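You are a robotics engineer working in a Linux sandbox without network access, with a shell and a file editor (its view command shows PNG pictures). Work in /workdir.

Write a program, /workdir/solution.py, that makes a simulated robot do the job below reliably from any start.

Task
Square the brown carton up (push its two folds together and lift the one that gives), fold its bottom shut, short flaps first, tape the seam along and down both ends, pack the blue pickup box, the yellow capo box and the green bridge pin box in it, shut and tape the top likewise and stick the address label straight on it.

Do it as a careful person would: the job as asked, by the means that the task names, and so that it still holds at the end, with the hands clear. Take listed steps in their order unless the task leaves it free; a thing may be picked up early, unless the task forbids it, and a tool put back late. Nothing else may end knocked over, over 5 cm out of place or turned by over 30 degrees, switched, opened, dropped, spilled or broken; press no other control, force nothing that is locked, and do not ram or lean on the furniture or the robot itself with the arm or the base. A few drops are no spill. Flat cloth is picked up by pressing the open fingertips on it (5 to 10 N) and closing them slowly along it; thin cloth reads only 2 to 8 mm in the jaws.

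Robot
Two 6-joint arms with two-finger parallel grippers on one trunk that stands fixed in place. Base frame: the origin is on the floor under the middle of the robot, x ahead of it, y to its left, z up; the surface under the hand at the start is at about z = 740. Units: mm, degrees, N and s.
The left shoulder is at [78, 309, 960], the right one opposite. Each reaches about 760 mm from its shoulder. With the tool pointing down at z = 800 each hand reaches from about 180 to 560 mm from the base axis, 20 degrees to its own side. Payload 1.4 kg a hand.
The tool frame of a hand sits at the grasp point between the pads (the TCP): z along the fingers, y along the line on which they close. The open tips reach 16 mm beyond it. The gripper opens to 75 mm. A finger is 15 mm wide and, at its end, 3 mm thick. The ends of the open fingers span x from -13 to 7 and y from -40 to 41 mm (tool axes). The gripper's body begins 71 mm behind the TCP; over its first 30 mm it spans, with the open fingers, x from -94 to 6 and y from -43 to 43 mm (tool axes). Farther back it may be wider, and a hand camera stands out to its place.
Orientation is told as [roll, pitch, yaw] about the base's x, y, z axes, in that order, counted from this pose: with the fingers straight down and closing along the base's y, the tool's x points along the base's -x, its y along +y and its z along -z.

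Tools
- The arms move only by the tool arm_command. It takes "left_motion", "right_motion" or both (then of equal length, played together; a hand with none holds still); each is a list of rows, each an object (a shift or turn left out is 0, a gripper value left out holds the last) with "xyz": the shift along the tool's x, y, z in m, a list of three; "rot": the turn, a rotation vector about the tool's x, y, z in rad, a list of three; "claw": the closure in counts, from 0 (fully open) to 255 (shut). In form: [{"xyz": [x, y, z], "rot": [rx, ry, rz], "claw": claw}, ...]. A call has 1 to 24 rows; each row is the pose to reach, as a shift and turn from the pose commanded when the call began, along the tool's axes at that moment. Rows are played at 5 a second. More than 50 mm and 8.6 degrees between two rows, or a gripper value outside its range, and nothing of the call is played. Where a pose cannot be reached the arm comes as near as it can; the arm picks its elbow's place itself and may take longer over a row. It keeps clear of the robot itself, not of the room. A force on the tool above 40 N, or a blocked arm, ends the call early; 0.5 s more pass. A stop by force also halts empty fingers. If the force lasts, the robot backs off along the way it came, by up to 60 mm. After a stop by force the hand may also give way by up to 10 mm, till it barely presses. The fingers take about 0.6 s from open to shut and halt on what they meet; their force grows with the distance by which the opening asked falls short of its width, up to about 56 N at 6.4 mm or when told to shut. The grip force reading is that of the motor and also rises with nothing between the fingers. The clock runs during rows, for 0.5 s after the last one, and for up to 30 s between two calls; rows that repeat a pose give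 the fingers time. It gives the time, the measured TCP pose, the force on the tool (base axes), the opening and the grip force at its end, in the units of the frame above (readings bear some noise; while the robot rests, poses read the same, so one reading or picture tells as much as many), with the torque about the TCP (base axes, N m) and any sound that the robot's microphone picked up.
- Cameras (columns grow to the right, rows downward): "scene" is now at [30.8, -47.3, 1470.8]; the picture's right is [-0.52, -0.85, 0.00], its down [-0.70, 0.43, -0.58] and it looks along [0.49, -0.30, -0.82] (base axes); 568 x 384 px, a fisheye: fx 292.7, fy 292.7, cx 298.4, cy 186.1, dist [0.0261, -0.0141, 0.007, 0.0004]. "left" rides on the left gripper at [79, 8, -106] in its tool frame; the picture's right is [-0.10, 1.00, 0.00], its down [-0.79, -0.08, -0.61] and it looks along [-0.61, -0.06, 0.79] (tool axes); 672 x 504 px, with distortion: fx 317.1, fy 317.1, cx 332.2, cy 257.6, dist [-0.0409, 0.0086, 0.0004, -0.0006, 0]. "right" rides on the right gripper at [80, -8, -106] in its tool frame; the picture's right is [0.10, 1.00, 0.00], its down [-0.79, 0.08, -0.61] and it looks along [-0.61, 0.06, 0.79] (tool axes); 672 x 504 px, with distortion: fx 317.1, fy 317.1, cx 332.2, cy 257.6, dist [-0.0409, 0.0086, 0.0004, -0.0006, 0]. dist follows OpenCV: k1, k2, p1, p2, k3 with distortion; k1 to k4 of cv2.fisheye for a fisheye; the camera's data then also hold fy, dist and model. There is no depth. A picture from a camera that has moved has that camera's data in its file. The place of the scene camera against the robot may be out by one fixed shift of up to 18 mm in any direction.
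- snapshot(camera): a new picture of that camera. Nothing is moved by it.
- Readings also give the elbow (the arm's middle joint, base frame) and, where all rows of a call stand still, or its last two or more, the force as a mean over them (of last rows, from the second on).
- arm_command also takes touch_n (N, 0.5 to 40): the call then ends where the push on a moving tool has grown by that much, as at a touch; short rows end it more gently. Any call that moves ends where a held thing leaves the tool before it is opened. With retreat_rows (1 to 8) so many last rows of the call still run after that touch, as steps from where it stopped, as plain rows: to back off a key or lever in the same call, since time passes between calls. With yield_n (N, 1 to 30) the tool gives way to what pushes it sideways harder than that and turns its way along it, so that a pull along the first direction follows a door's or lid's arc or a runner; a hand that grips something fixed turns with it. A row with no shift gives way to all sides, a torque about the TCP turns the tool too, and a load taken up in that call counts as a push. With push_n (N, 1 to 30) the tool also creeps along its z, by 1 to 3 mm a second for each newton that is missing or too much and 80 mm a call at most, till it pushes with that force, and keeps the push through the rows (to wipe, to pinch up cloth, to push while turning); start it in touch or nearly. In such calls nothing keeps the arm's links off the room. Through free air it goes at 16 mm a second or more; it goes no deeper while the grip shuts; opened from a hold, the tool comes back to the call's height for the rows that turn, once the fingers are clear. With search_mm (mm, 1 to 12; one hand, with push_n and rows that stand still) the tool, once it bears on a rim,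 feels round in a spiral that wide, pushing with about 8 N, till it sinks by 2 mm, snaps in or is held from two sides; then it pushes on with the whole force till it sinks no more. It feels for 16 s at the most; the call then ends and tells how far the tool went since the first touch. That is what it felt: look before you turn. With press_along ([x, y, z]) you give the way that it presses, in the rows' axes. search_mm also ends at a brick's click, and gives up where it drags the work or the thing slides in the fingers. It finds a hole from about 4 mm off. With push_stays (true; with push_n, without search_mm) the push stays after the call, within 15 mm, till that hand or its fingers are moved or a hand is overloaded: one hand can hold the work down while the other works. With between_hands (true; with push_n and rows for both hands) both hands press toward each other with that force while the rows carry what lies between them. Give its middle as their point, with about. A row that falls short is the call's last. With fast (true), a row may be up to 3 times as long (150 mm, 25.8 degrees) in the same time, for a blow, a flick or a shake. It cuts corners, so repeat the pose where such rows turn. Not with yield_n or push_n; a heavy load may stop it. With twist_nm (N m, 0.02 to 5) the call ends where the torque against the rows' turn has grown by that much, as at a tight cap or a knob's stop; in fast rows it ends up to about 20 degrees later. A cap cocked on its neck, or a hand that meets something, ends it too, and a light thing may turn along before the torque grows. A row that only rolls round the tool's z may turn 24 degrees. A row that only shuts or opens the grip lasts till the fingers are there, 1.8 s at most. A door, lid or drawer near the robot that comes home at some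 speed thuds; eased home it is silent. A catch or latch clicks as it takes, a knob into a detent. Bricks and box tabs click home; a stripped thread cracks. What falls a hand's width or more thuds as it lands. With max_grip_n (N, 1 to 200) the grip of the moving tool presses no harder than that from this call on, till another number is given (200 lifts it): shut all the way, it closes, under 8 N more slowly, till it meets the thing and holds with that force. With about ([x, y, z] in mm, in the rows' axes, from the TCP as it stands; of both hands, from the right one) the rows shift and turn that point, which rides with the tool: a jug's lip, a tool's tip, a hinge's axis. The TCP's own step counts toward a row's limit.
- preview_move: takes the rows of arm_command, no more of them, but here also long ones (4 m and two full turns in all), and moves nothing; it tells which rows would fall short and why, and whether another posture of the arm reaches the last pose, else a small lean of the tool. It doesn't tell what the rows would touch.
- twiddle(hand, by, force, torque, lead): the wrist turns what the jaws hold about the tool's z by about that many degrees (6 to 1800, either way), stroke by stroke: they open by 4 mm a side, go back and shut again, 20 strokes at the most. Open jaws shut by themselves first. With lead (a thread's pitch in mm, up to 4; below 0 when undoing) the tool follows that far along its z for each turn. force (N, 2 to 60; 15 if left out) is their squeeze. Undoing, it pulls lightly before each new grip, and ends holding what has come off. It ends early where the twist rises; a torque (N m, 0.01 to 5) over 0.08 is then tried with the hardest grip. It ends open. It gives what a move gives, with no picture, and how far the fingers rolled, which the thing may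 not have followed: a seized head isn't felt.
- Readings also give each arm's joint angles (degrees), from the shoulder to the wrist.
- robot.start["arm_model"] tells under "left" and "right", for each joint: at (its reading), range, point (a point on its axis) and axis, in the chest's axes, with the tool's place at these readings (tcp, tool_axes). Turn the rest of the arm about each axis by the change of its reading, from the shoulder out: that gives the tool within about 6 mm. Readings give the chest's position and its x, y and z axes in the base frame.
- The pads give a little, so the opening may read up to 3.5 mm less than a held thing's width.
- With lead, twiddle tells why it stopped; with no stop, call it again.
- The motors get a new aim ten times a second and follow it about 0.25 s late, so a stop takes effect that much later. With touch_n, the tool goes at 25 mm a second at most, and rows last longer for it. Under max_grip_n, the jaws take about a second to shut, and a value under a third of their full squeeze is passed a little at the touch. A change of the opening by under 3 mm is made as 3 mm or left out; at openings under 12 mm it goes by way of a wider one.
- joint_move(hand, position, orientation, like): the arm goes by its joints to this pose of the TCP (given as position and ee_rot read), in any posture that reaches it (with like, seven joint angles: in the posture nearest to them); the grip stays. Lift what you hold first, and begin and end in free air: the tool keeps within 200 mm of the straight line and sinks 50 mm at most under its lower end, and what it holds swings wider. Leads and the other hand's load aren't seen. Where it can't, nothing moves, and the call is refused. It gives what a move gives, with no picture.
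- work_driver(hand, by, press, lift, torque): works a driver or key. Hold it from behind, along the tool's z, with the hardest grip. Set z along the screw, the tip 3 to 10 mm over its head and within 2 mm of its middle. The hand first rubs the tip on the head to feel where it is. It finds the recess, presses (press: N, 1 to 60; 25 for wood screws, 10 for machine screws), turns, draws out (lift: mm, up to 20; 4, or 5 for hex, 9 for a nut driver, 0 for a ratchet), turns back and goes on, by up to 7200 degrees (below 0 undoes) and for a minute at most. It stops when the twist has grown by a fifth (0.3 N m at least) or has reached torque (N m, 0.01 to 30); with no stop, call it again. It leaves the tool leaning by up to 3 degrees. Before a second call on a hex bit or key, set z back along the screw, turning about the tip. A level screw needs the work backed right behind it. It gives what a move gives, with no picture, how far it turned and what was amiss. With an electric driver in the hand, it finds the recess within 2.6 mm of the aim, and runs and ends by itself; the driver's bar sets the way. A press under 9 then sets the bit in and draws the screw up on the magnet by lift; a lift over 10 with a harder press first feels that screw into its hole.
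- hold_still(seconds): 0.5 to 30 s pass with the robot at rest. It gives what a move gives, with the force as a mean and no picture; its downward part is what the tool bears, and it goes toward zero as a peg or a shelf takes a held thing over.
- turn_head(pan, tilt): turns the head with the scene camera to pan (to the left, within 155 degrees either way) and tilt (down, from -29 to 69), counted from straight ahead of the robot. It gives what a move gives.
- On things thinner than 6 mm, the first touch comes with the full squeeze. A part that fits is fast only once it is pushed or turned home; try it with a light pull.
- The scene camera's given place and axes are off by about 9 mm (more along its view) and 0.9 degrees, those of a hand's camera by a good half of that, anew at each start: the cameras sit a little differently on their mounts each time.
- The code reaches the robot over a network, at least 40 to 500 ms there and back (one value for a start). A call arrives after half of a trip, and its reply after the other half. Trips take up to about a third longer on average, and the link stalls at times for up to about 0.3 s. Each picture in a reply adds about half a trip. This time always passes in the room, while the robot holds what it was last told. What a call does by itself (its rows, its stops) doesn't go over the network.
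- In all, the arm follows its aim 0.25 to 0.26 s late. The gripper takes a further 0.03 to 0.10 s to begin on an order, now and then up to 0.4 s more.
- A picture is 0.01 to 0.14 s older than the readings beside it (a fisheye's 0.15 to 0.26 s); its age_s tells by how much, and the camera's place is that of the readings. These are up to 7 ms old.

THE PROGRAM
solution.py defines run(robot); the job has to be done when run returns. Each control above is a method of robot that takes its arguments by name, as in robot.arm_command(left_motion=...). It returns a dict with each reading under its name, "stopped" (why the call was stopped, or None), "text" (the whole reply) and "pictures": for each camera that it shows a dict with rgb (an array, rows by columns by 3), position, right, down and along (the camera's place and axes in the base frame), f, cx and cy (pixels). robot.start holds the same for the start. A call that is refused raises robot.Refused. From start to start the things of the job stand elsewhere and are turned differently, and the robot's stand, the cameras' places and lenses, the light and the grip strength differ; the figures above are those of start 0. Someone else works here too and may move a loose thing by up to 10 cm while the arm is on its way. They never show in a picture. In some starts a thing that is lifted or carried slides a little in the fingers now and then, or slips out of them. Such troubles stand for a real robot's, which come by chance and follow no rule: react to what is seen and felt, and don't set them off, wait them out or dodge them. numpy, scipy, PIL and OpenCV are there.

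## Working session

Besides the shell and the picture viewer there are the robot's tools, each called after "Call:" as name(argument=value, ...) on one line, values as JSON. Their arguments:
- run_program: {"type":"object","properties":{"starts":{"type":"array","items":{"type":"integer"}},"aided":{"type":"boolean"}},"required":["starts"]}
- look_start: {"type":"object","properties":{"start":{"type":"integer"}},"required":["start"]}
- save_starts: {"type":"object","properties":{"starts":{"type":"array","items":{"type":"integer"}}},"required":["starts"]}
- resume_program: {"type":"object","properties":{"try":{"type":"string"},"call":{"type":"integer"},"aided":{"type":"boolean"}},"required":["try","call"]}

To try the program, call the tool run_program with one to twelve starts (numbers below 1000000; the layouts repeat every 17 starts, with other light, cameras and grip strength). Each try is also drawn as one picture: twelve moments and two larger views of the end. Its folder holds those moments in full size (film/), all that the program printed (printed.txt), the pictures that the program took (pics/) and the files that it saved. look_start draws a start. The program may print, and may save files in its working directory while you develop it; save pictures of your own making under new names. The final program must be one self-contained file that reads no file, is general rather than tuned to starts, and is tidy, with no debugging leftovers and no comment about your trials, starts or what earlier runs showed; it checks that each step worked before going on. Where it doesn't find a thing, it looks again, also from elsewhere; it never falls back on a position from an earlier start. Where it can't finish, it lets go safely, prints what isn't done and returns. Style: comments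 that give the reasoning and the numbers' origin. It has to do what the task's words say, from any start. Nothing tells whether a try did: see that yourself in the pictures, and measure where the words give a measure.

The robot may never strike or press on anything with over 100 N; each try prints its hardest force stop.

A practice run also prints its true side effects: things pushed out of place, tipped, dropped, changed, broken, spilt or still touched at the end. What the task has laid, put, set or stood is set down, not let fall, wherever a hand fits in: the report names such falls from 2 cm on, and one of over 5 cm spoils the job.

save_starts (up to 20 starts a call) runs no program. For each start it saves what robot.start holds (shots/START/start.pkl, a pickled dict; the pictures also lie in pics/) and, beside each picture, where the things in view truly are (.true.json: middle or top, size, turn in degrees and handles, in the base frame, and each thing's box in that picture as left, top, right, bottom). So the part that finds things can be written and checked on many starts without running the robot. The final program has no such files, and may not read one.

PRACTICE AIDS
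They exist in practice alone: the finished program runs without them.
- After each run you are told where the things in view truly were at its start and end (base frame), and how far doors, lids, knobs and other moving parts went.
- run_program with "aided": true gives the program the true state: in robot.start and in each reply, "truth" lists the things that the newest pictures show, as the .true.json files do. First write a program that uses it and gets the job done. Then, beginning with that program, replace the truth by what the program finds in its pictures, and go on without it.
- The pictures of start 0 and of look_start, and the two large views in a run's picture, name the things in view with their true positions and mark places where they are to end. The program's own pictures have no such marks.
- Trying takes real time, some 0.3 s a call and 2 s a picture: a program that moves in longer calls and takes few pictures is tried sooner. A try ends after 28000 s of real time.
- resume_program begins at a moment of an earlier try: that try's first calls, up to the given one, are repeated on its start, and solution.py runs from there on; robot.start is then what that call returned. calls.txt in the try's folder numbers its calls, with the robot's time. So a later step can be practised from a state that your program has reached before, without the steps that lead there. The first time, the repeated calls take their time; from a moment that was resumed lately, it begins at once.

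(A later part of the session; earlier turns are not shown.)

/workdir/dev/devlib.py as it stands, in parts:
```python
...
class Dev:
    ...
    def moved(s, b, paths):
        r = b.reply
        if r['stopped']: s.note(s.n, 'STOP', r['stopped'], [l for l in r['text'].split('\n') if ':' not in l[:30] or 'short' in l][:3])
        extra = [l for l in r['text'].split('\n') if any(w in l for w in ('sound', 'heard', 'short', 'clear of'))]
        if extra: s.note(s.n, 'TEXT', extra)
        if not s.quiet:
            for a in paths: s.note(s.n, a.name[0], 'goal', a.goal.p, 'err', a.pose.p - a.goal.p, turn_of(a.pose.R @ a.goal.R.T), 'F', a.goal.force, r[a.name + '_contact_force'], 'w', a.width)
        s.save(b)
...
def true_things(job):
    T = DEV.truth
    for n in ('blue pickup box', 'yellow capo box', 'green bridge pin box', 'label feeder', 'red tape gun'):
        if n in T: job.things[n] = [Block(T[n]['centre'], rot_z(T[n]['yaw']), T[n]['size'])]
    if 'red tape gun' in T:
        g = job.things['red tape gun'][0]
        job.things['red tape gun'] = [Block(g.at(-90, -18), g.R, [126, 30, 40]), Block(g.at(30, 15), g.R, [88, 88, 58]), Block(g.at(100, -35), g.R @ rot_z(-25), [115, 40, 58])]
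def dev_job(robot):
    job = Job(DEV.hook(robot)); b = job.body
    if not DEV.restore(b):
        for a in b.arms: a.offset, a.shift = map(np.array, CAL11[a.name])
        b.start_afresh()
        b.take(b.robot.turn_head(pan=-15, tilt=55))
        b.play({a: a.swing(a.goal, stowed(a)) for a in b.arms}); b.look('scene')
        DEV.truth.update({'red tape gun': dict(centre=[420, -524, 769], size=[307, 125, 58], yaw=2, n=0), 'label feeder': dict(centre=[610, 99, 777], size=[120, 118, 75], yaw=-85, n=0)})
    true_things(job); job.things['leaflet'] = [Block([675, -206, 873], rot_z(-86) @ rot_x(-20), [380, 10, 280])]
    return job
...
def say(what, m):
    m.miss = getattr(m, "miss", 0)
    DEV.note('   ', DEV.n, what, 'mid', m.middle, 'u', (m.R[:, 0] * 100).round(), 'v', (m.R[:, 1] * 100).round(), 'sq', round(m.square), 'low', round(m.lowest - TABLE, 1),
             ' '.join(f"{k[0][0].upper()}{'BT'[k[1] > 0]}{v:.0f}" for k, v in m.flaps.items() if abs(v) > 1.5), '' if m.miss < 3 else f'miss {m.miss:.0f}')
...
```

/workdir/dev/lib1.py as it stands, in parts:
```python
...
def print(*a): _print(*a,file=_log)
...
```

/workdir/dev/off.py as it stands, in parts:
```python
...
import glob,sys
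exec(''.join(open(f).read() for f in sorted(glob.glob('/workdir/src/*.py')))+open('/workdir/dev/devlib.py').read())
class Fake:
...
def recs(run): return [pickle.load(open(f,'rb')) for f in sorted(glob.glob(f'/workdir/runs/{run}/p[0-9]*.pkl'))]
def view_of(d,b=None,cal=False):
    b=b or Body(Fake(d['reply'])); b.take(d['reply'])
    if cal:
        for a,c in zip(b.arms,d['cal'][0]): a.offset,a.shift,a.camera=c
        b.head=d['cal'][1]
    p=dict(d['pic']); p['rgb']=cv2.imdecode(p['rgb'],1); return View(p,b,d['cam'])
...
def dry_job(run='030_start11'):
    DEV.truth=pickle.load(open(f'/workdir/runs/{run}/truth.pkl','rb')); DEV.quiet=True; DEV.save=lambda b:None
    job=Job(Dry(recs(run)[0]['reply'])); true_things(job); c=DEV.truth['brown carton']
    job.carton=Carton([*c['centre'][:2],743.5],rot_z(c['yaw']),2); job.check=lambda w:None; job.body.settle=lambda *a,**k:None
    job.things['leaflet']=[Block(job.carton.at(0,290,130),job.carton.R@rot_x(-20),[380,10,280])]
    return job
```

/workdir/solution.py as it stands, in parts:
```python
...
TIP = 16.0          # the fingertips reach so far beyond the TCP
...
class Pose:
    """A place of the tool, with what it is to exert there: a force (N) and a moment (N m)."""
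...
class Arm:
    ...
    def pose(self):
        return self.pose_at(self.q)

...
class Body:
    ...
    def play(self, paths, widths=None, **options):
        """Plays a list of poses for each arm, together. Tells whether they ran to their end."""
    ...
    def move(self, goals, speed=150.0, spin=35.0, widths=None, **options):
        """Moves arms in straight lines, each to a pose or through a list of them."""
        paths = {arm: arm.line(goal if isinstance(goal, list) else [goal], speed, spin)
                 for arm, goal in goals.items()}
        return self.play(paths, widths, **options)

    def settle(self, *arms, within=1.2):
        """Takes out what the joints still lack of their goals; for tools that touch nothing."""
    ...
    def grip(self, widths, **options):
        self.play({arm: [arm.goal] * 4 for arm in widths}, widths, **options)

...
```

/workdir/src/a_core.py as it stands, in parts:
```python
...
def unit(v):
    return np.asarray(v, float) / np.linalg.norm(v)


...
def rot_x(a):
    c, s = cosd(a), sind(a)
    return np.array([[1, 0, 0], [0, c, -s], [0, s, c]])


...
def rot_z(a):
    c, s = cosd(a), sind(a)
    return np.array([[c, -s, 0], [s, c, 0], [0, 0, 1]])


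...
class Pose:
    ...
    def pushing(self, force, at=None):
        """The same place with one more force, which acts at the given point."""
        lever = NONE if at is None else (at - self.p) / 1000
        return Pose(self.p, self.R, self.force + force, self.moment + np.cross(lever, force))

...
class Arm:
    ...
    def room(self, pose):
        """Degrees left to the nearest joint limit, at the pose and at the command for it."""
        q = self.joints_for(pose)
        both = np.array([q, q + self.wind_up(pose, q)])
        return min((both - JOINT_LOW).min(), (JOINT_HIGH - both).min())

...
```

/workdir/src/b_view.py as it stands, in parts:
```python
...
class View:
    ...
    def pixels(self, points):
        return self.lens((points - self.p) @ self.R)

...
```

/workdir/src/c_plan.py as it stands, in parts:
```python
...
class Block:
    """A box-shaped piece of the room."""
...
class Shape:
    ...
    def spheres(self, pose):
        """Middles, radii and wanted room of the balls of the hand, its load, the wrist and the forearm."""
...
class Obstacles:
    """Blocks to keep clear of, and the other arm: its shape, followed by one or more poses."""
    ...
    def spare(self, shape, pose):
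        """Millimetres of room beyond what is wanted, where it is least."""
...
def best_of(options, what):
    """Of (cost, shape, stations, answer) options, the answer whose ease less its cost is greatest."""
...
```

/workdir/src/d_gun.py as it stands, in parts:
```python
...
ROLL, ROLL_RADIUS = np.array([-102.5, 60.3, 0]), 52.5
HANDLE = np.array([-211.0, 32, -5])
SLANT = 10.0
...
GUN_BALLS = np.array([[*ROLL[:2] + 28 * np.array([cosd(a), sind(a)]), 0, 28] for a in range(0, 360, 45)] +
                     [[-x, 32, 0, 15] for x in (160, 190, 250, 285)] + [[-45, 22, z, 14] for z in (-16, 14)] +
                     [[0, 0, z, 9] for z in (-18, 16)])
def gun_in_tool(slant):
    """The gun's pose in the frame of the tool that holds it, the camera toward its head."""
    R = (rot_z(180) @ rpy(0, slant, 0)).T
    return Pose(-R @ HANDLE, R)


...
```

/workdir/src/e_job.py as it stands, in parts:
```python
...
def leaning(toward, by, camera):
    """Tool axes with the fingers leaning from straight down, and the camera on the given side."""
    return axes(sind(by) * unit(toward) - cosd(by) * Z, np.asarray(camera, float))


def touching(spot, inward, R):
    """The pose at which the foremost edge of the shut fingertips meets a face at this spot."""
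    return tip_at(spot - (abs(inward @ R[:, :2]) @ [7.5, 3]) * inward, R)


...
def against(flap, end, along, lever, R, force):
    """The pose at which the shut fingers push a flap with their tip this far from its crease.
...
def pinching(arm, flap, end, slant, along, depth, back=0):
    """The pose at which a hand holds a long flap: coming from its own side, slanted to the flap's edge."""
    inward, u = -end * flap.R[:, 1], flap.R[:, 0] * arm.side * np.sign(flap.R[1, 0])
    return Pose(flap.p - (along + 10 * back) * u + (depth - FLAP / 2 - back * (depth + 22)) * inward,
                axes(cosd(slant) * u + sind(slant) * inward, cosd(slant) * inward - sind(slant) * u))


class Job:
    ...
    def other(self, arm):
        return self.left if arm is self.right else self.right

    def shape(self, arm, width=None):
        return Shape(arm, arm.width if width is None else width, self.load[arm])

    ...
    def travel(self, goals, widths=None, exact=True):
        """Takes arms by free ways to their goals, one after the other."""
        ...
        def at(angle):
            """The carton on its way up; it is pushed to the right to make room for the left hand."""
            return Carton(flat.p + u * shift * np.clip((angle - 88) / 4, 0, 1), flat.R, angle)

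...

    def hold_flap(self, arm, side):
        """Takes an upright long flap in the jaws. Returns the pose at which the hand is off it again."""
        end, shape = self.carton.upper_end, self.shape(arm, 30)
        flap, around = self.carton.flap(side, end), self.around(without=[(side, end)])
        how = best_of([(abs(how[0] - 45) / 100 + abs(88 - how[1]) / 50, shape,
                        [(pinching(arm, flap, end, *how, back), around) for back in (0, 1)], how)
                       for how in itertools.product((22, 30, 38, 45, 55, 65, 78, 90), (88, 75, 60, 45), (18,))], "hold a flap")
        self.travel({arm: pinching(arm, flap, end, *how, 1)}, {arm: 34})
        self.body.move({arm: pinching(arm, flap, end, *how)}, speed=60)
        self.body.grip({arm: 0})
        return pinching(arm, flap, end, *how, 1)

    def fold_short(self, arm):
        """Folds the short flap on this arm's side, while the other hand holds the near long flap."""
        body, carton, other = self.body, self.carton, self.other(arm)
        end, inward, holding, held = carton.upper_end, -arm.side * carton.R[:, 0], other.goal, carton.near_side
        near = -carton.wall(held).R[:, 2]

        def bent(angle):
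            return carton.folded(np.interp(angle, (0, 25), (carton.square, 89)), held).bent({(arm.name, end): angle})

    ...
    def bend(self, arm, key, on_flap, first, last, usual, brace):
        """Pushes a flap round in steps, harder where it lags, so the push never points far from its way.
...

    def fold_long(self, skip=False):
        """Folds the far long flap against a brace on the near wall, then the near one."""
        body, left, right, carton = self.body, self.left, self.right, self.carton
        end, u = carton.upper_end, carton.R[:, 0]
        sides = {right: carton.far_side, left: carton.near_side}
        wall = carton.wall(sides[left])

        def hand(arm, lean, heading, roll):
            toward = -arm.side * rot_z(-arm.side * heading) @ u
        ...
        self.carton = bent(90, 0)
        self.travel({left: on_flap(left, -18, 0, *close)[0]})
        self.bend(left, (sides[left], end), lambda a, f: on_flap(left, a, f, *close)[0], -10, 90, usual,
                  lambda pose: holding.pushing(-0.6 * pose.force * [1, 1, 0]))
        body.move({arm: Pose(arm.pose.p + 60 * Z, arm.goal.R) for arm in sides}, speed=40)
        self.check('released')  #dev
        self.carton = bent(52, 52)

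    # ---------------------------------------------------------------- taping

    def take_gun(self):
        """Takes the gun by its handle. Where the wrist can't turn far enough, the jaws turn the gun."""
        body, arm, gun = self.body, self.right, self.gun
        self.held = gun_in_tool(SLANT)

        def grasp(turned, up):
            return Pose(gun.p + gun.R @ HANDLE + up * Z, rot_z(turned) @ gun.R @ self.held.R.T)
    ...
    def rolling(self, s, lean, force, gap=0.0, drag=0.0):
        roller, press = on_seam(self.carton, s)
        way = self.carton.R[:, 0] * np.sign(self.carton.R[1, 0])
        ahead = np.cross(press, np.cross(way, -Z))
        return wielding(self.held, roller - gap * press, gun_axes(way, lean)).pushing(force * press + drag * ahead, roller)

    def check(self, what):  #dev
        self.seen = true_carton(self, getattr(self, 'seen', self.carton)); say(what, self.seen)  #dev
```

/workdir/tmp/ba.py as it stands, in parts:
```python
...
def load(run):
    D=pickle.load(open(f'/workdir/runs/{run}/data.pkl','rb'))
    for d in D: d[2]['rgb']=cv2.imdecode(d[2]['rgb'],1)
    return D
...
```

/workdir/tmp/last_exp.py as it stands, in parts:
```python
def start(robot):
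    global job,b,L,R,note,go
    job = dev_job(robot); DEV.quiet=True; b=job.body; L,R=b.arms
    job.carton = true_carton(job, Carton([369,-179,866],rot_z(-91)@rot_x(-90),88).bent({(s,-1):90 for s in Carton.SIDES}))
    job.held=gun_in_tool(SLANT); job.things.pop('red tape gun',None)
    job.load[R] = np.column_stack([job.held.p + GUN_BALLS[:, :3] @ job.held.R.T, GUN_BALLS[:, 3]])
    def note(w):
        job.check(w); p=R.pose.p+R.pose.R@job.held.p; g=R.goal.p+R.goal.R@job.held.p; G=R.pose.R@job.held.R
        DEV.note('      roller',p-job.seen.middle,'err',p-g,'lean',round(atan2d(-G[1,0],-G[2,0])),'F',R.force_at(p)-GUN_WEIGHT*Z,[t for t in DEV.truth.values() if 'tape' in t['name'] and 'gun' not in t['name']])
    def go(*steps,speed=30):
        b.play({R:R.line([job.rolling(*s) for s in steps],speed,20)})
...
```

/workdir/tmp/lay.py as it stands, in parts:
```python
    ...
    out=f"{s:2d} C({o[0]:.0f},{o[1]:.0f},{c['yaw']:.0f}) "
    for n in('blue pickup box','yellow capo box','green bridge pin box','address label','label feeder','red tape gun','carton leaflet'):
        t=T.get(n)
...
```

```bash
cd /workdir
cat >> dev/off.py <<'E'
def survey(n): return f'030_start{n}' if n in (0,1,2,3,4,5,10,11) else f'064_start{n}'
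def layout(n): return pickle.load(open(f'/workdir/runs/{survey(n)}/truth.pkl','rb'))
E
cat > tmp/t.py <<'E'
from off import *
ims=[]
for n in range(17):
    T=layout(n); f=lambda k:(f"{T[k]['centre'][0]:.0f},{T[k]['centre'][1]:.0f},{T[k]['yaw']:.0f}" if k in T else '-')
    l=T.get('carton leaflet'); miss=[x for x in open(f'/workdir/runs/{survey(n)}/log.txt') if x.startswith('miss')][0].split()[1][:4]
    print(n,'C',f('brown carton'),'L',f('carton leaflet'),l and (l['size'],l['tilt']),'G',f('red tape gun'),'F',f('label feeder'),'lab',f('address label'),miss)
    v=view_of(recs(survey(n))[-1]); s=3.2
    xs,ys=np.meshgrid(np.arange(900,100,-s),np.arange(400,-850,-s),indexing='ij')
    px=v.pixels(np.stack([xs,ys,0*xs+740],-1)).astype(np.float32); im=cv2.remap(v.rgb,px[...,0],px[...,1],1)
    for x in (200,400,600): im[int((900-x)/s),::4]=255,0,255
    for y in (0,-300): im[::4,int((400-y)/s)]=255,0,255
    cv2.putText(im,str(n),(3,18),0,.7,(255,0,0),2); ims.append(im)
ims.append(0*im); ims+=[0*im]*2
cv2.imwrite('/workdir/tmp/m.jpg',np.vstack([np.hstack(ims[i:i+4]) for i in range(0,20,4)])[...,::-1])
E
dev/py tmp/t.py
```

```text
0 C 316,-141,-73 L 657,-208,-99 ([420.0, 193.0, 265.0], 0) G 489,-566,-5 F 596,106,-75 lab 571,99,-75 0.25
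1 C 370,-212,-93 L 641,-260,-90 ([420.0, 193.0, 265.0], 0) G 357,-556,2 F 554,50,-90 lab 528,50,-90 0.27
2 C 414,-90,-88 L - None G 508,-407,-3 F - lab 700,174,-105 0.27
3 C 345,-100,-76 L - None G 342,-463,5 F 605,143,-96 lab 580,146,-96 0.25
4 C 376,-22,-88 L - None G - F - lab 647,233,-104 0.25
5 C 351,-13,-79 L - None G 492,-485,-1 F - lab 626,160,-79 0.26
6 C 501,-102,-91 L - None G 457,-506,2 F - lab 628,100,-90 0.24
7 C 533,-175,-90 L - None G 557,-556,2 F - lab 728,50,-90 0.25
8 C 323,-242,-78 L 621,-376,-91 ([420.0, 193.0, 265.0], 0) G 340,-636,-8 F 595,24,-92 lab 569,25,-92 0.25
9 C 299,-197,-92 L 581,-211,-91 ([420.0, 193.0, 265.0], 0) G 394,-573,5 F 567,82,-86 lab 541,80,-86 0.25
10 C 533,-158,-113 L - None G 535,-572,16 F - lab 728,29,-95 0.27
11 C 386,-157,-86 L - None G 420,-524,2 F 610,99,-85 lab 584,97,-85 0.24
12 C 431,-73,-81 L - None G 511,-441,19 F - lab 653,152,-55 0.24
13 C 409,-154,-91 L - None G 484,-532,8 F - lab 693,100,-56 0.24
14 C 361,-184,-90 L 698,-261,-98 ([420.0, 193.0, 265.0], 0) G 492,-595,11 F - lab 658,91,-104 0.24
15 C 468,-122,-87 L - None G 508,-540,18 F - lab 715,47,-61 0.24
16 C 455,-85,-79 L - None G 454,-417,9 F - lab 660,143,-98 0.26
```

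View /workdir/tmp/m.jpg

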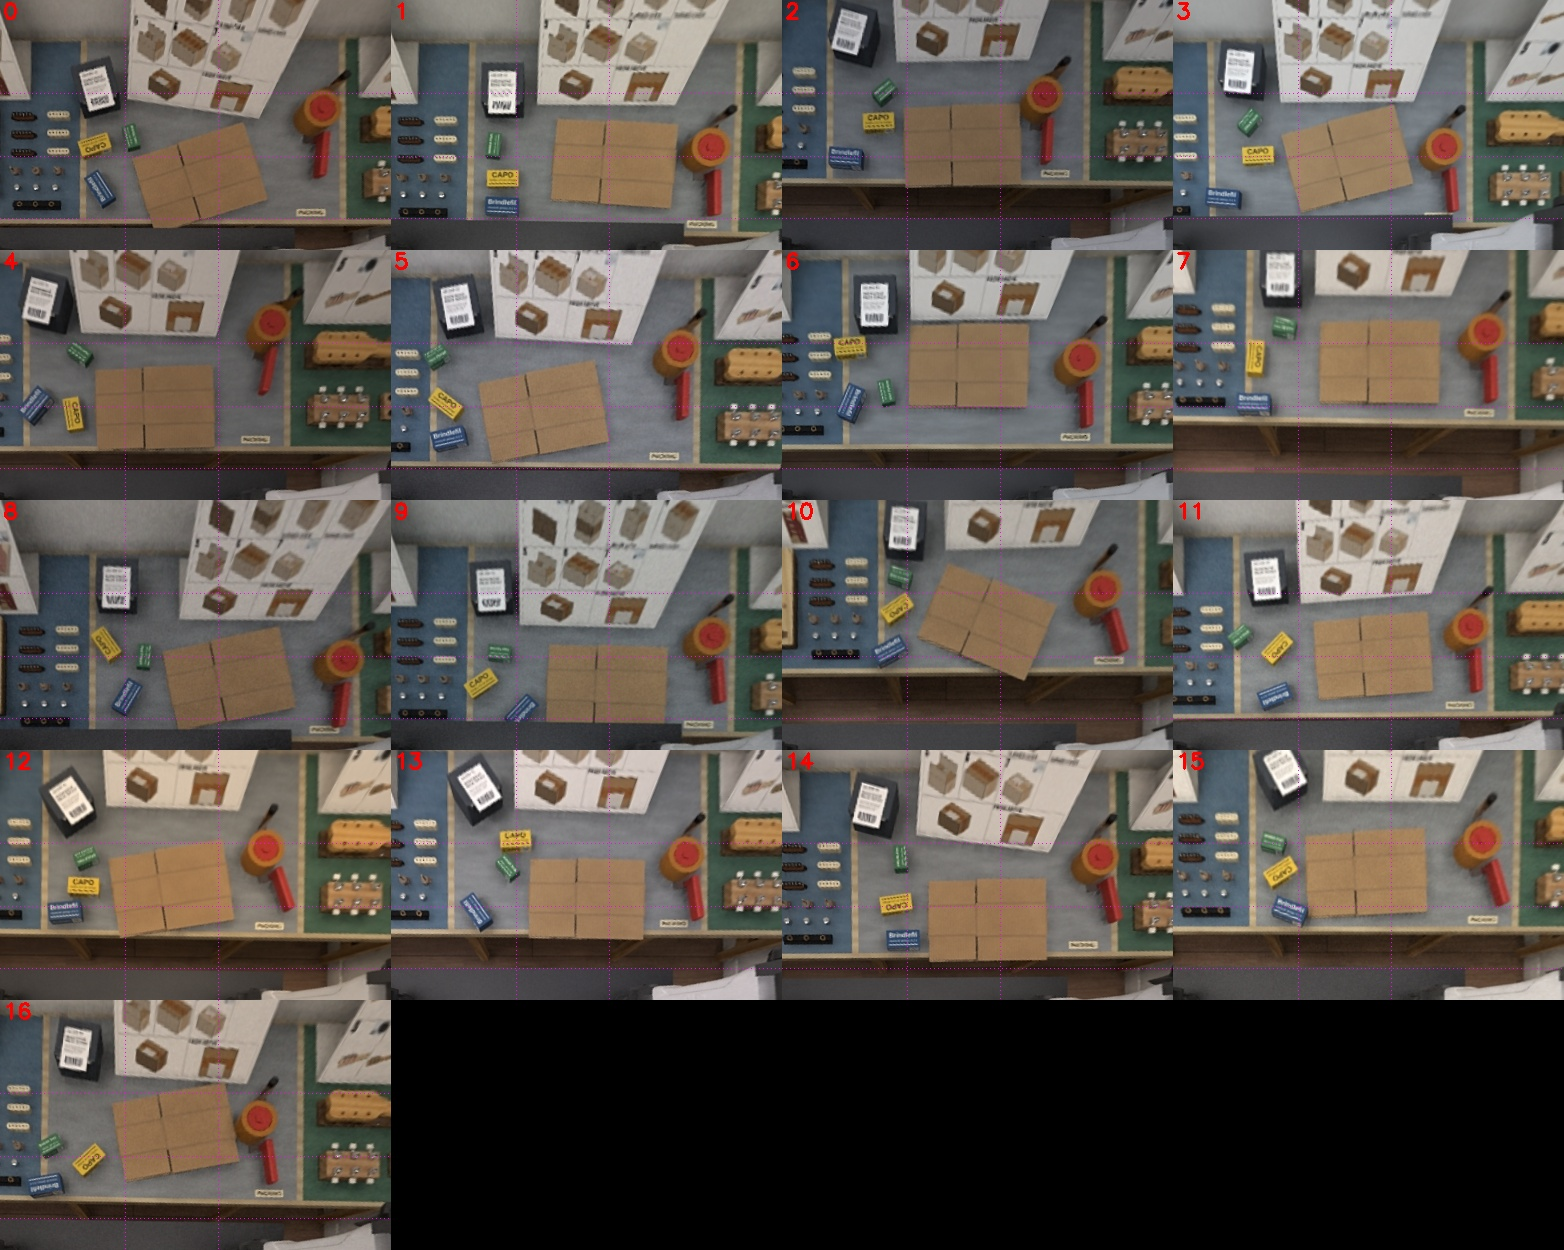

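```bash
cd /workdir
sed -i 's/HANDLE = np.array(\[-211.0, 32, -5\])/HANDLE = np.array([-182.0, 32, -5])/' src/d_gun.py
cat > tmp/t.py <<'E'
from off import *
from scipy.optimize import minimize
job=dry_job(); L,R=job.body.arms; job.held=gun_in_tool(float(sys.argv[1])); job.things={}
job.load[R] = np.column_stack([job.held.p + GUN_BALLS[:, :3] @ job.held.R.T, GUN_BALLS[:, 3]])
last=[(122,46),(150,47),(185,47),(185,33)]
shR=job.shape(R,22); shL=job.shape(L,0); ob=Obstacles([]); rng=np.random.default_rng(0)
z,end=(865.5,-1) if sys.argv[2]=='b' else (793,1)
for x,y in ((360,-120),(360,-200),(360,-280),(410,-120),(410,-200),(410,-280),(470,-120),(470,-200)):
    out=[]
    for yaw in (-100,-85,-70,-55,-40):
        c=job.carton=Carton([0,0,0],rot_z(yaw)@rot_x(90*end),90,{(s,e):90*(e==end or end==1) for s in Carton.SIDES for e in(-1,1)}); c=job.carton=c.moved(np.array([x,y,z]),c.R)
        P2=[job.rolling(s,l,3) for s,l in last]; room=min(R.room(p) for p in P2); sp=min(ob.spare(shR,p) for p in P2)
        P,Rr,_=[np.concatenate(k) for k in zip(*[shR.spheres(p) for p in P2])]; keep=(Rr>0); P,Rr=P[keep],Rr[keep]
        way=-c.R[:,0]; w=np.cross(way,Z); oc=Obstacles(c.blocks())
        def score(v):
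            s,k,l,h,r=np.clip(v,[-100,-65,0,-90,-120],[100,65,75,90,120])
            tip=c.middle+s*way+k*w+52.5*Z; t=rot_z(h)@unit((tip-L.base)*[1,1,0]); Q=touching(tip,-Z,leaning(t,l,-t)@rot_z(r)).pushing(-10*Z,tip)
            rm=L.room(Q)
            if rm<0: return rm*5-60
            p,rad,_=shL.spheres(Q); return min(rm*4,(np.linalg.norm(p[:,None]-P,axis=2)-rad[:,None]-Rr).min(),40+6*oc.spare(shL,Q))
        V=rng.uniform([-100,-65,0,-90,-120],[100,65,75,90,120],(150,5)); S=np.array([score(v) for v in V])
        for it in range(6):
            top=V[np.argsort(-S)[:4]]; N=np.repeat(top,12,0)+rng.normal(0,18-2*it,(48,5)); V=np.vstack([V,N]); S=np.r_[S,[score(v) for v in N]]
        v=np.clip(V[S.argmax()],[-100,-65,0,-90,-120],[100,65,75,90,120]); out.append(f'{room:.0f}/{sp:.0f} [{S.max():.0f}] '+','.join(f'{a:.0f}' for a in v[:4]))
    print(x,y,' | '.join(out))
E
(dev/py tmp/t.py 10 b > tmp/o1 & dev/py tmp/t.py 10 t > tmp/o2; wait); cat tmp/o1; echo; cat tmp/o2
```

```text
360 -120 1/18 [21] -18,-65,75,-3 | 8/-3 [-8] 100,-65,16,-5 | 16/-28 [15] 2,65,48,-38 | 24/-59 [45] -19,61,75,-71 | 26/-85 [61] -100,65,75,-20
360 -200 4/34 [22] 45,-65,75,35 | 11/8 [-5] 100,35,75,-33 | 18/-21 [40] 88,65,75,-60 | 25/-54 [61] -34,65,75,-64 | 13/-35 [63] -20,-2,75,-60
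360 -280 9/53 [11] 45,-48,75,21 | 15/24 [20] 100,65,75,-61 | 21/-11 [49] 69,65,75,-59 | 13/-22 [61] -15,65,75,-50 | 6/2 [61] -35,65,75,-23
410 -120 5/35 [22] 95,-65,75,48 | 13/12 [-10] 47,-54,22,-9 | 23/-4 [15] 100,65,75,-60 | 33/-20 [51] 63,65,75,-59 | 26/-36 [61] -25,65,75,-43
410 -200 9/44 [31] -45,-65,75,7 | 17/31 [-2] 76,-65,75,39 | 26/9 [20] 62,65,75,-57 | 27/-10 [61] 27,65,75,-61 | 12/-11 [61] -0,44,75,-55
410 -280 15/72 [28] 35,-37,75,56 | 23/51 [15] 100,65,75,-55 | 28/24 [42] 83,65,75,-58 | 14/9 [61] 44,65,75,-56 | 6/27 [61] 32,63,75,-54
470 -120 -33/-64 [-4] 100,-65,17,-53 | 20/29 [10] 100,-65,75,30 | 30/24 [0] 100,65,74,-67 | 42/13 [43] 81,65,75,-58 | 28/9 [61] -38,65,75,-59
470 -200 14/63 [35] 0,-65,75,41 | 24/55 [43] -67,-65,75,48 | 35/41 [27] 100,64,75,-58 | 31/28 [57] 53,65,75,-59 | 15/38 [57] 20,65,62,-52

360 -120 1/16 [25] 49,-65,75,35 | 8/-10 [6] -4,-57,38,-17 | 16/-30 [41] 88,65,75,-63 | 24/-59 [61] 20,65,75,-56 | 14/-85 [61] -100,65,75,-20
360 -200 4/26 [23] 48,-65,75,30 | 11/7 [-2] 39,-61,30,15 | 18/-21 [44] 77,65,75,-56 | 13/-54 [61] 33,64,75,-60 | 1/-35 [63] -20,-2,75,-60
360 -280 9/44 [0] -64,-65,75,-2 | 15/24 [17] 100,65,75,-61 | 13/-11 [50] 55,64,75,-59 | 1/-22 [61] 7,65,75,-57 | -9/-9 [61] -35,65,75,-23
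410 -120 5/35 [25] 69,-65,75,21 | 13/7 [10] 2,-65,34,-11 | 23/-3 [36] 100,65,61,-68 | 32/-22 [55] 52,65,72,-59 | 16/-36 [61] -44,28,75,-59
410 -200 9/43 [36] 41,-65,61,68 | 17/31 [-1] 92,-65,19,-14 | 26/9 [25] 82,57,75,-66 | 16/-10 [61] 27,65,75,-61 | 1/-11 [61] -18,65,75,-57
410 -280 15/44 [29] -57,-30,75,44 | 23/44 [7] 100,65,75,-57 | 17/24 [44] 80,65,75,-56 | 3/9 [61] 41,65,74,-58 | -10/25 [61] 10,65,75,-47
470 -120 10/44 [14] 31,-65,75,24 | 20/30 [6] 10,-48,30,-12 | 30/19 [2] 25,65,53,-45 | 30/13 [50] 67,65,75,-59 | 18/9 [61] -38,65,75,-59
470 -200 14/44 [48] -50,-65,75,53 | 24/44 [33] -79,-65,75,44 | 33/41 [26] 100,64,75,-62 | 21/28 [59] 58,65,75,-63 | 5/38 [60] 56,65,75,-55
```

```bash
cd /workdir
python3 - <<'E'
s=open('/workdir/src/e_job.py').read()
a=s.index("    def fold_long(self, skip=False):"); b=s.index("    # ---------------------------------------------------------------- taping")
new='''    def fold_long(self, goal):
        """Brings the carton to the goal by its near flap, folds the far flap, and then the near one."""
        body, left, right, first = self.body, self.left, self.right, self.carton
        end, u = goal.upper_end, goal.R[:, 0]
        keys = {left: (goal.far_side, end), right: (goal.near_side, end)}

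        def on_flap(arm, angle, force, lean, heading, roll):
            flap, toward = goal.flap(*keys[arm], angle), -arm.side * rot_z(-arm.side * heading) @ u
            along = arm.side * np.sign(flap.R[:, 0] @ u) * np.interp(angle, (30, 80), (0, 14))
            return against(flap, end, along, np.interp(angle, (30, 80), (56, 60)),
                           leaning(toward, lean, -toward) @ rot_z(roll), force)

        def bent(far, near):
            return goal.bent({keys[left]: max(far, 0), keys[right]: max(near, 0)})

        def plan(arm, cartons, other):
            near, shape = [self.around(carton, [keys[arm]], other) for carton in cartons], self.shape(arm, 0)
            how = best_of([(abs(how[0] - 40) / 60 + abs(how[1]) / 100 + abs(on_flap(arm, 0, 0, *how)[1] - 0.7) / 1.5, shape,
                            [(on_flap(arm, a, 8 * (a > 0), *how)[0], around) for a, around in zip(angles, near)], how)
                           for how in itertools.product((30, 40, 50, 60), range(-15, 61, 15), range(-90, 91, 15))], "fold a long flap")
            return lambda angle, force: on_flap(arm, angle, force, *how)[0]

        def usual(angle):
            return np.interp(angle, (0, 22, 45), (1, 7, 8.5))

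        angles = (-18, 15, 50, 90)
        far = plan(left, [bent(a, 0) for a in angles], None)
        grasp = self.hold_flap(right, goal, (20, 35, 50, 65, 80), (self.shape(left, 0), *(far(a, 0) for a in angles)))
        body.play({right: [grasp(carton) for carton in first.way_to(goal, 10)]})
        body.settle(right, within=2)
        self.carton, hinge = goal, goal.wall(goal.near_side).at(y=end * TALL / 2)
        self.check('placed'); say('   plan', goal)  #dev
        self.travel({left: far(-18, 0)}, {left: 0})
        self.bend(left, keys[left], far, -10, 90, usual,
                  lambda pose: grasp(goal).pushing(-pose.force * [1, 1, 0], np.r_[pose.p[:2], hinge[2]]))
        holding = Pose(left.goal.p, left.goal.R).pushing(-11 * Z, left.goal.p + TIP * left.goal.R[:, 2])
        body.move({left: holding, right: grasp(goal)})
        self.carton = bent(90, 0)
        body.grip({right: 24})
        body.move({right: grasp(goal, 1)}, speed=60)
        near = plan(right, [bent(90, a) for a in angles], (self.shape(left, 0), holding))
        self.travel({right: near(-18, 0)}, {right: 0})
        self.bend(right, keys[right], near, -10, 90, usual, lambda pose: holding.pushing(-0.4 * pose.force * [1, 1, 0]))
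        body.move({arm: Pose(arm.pose.p + 60 * Z, arm.goal.R) for arm in keys}, speed=40)
        self.check('released')  #dev
        self.carton = bent(50, 50)

'''
s=s[:a]+new+s[b:]
a=s.index("    def hold_flap(self, arm, side):"); b=s.index("    def fold_short(self, arm):")
new='''    def hold_flap(self, arm, goal, alongs, other=None):
        """Takes the upright near flap in the jaws, so that the hand also has room with the carton at the goal.

        Returns the hand's pose as a function of the carton and of how far (0 to 1) it has backed off.
        """
        key, shape = (goal.near_side, goal.upper_end), self.shape(arm, 30)
        places = [(self.carton, self.around(without=[key])), (goal, self.around(goal, [key], other))]
        how = best_of([(abs(how[0] - 45) / 100 + abs(alongs[0] - how[1]) / 60, shape,
                        [(pinching(arm, carton.flap(*key), key[1], *how, back), around)
                         for carton, around in places for back in (0, 1)], how)
                       for how in itertools.product((22, 30, 38, 45, 55, 65, 78, 90), alongs, (18,))], "hold a flap")

        def grasp(carton, back=0):
            return pinching(arm, carton.flap(*key), key[1], *how, back)

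        self.travel({arm: grasp(self.carton, 1)}, {arm: 34})
        self.body.move({arm: grasp(self.carton)}, speed=60)
        self.body.grip({arm: 0})
        return grasp

'''
s=s[:a]+new+s[b:]
open('/workdir/src/e_job.py','w').write(s)
s=open('/workdir/dev/devlib.py').read()
s=s.replace("job.things['leaflet'] = [Block([675, -206, 873], rot_z(-86) @ rot_x(-20), [380, 10, 280])]","job.things['leaflet'] = [leaflet_block([679, -207], -87)]")
s+='''def leaflet_block(c, yaw):
    R = rot_z(yaw); return Block(np.r_[c[:2], 873] + R @ [0, -29, 0], R @ rot_x(-27), [420, 4, 297])
'''
open('/workdir/dev/devlib.py','w').write(s)
E
grep -n "" runs/050_start11/log.txt | sed -n '/ 10[5-9] \| 11[0-3] /p' | cut -c1-170; tail -22 runs/050_start11/solution.py | head -20
```

```text
26:    106 148 mid [ 437.9 -161.4  866.7] u [ 26. -97.   0.] v [   0.   -0. -100.] sq 93 low 0.8 FB-2 FT2 RB78 BB-6 LB158 
28:    109 released mid [ 437.1 -167.8  866.4] u [ 26. -96.   0.] v [  -0.   -0. -100.] sq 88 low 0.8 FB-2 RB78 BB-6 LB86 
29:    112 up mid [ 437.1 -167.9  866.4] u [ 26. -96.   0.] v [   0.   -0. -100.] sq 88 low 0.8 RB78 BB-6 LB86 
        m = model(x); r = [m.wall('front').p - c['centre']] if c['n'] >= DEV.n - 1 else []
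        for k, t in fresh.items():
            if k.endswith('wall'): r.append(m.wall(k.split()[0]).p - t['centre'])
            elif k.endswith('flap'): r.append(m.flap(k.split()[0], 1 if 'top' in k else -1).p - t['centre'])
        return np.r_[np.ravel(r), x[3:] * 1e-3]
    s = least_squares(res, np.r_[like.p, 0, 0, 0]); m = model(s.x); m.miss = abs(s.fun).max(); return m
def say(what, m):
    m.miss = getattr(m, "miss", 0)
    DEV.note('   ', DEV.n, what, 'mid', m.middle, 'u', (m.R[:, 0] * 100).round(), 'v', (m.R[:, 1] * 100).round(), 'sq', round(m.square), 'low', round(m.lowest - TABLE, 1),
             ' '.join(f"{k[0][0].upper()}{'BT'[k[1] > 0]}{v:.0f}" for k, v in m.flaps.items() if abs(v) > 1.5), '' if m.miss < 3 else f'miss {m.miss:.0f}')
def run(robot):
    job = dev_job(robot); DEV.quiet = True; b = job.body; L, R = b.arms
    job.carton = c = true_carton(job, Carton([338,-193,866],rot_z(-77)@rot_x(-90),77)); say('start', c)
    job.fold_short(R)
    b.grip({L:24}); b.move({L: L.goal.shifted(40*Z)}); job.check('up'); job.carton = job.seen
    if job.seen.flaps['right',-1] < 70: return
    job.travel({L: L.goal.shifted([0,120,30])}, exact=False)
    off = job.hold_flap(R, 'front'); job.check('held'); job.carton = job.seen
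    job.fold_short(L)
    b.grip({R:24}); b.move({R: off}); job.check('up'); job.carton = job.seen
```

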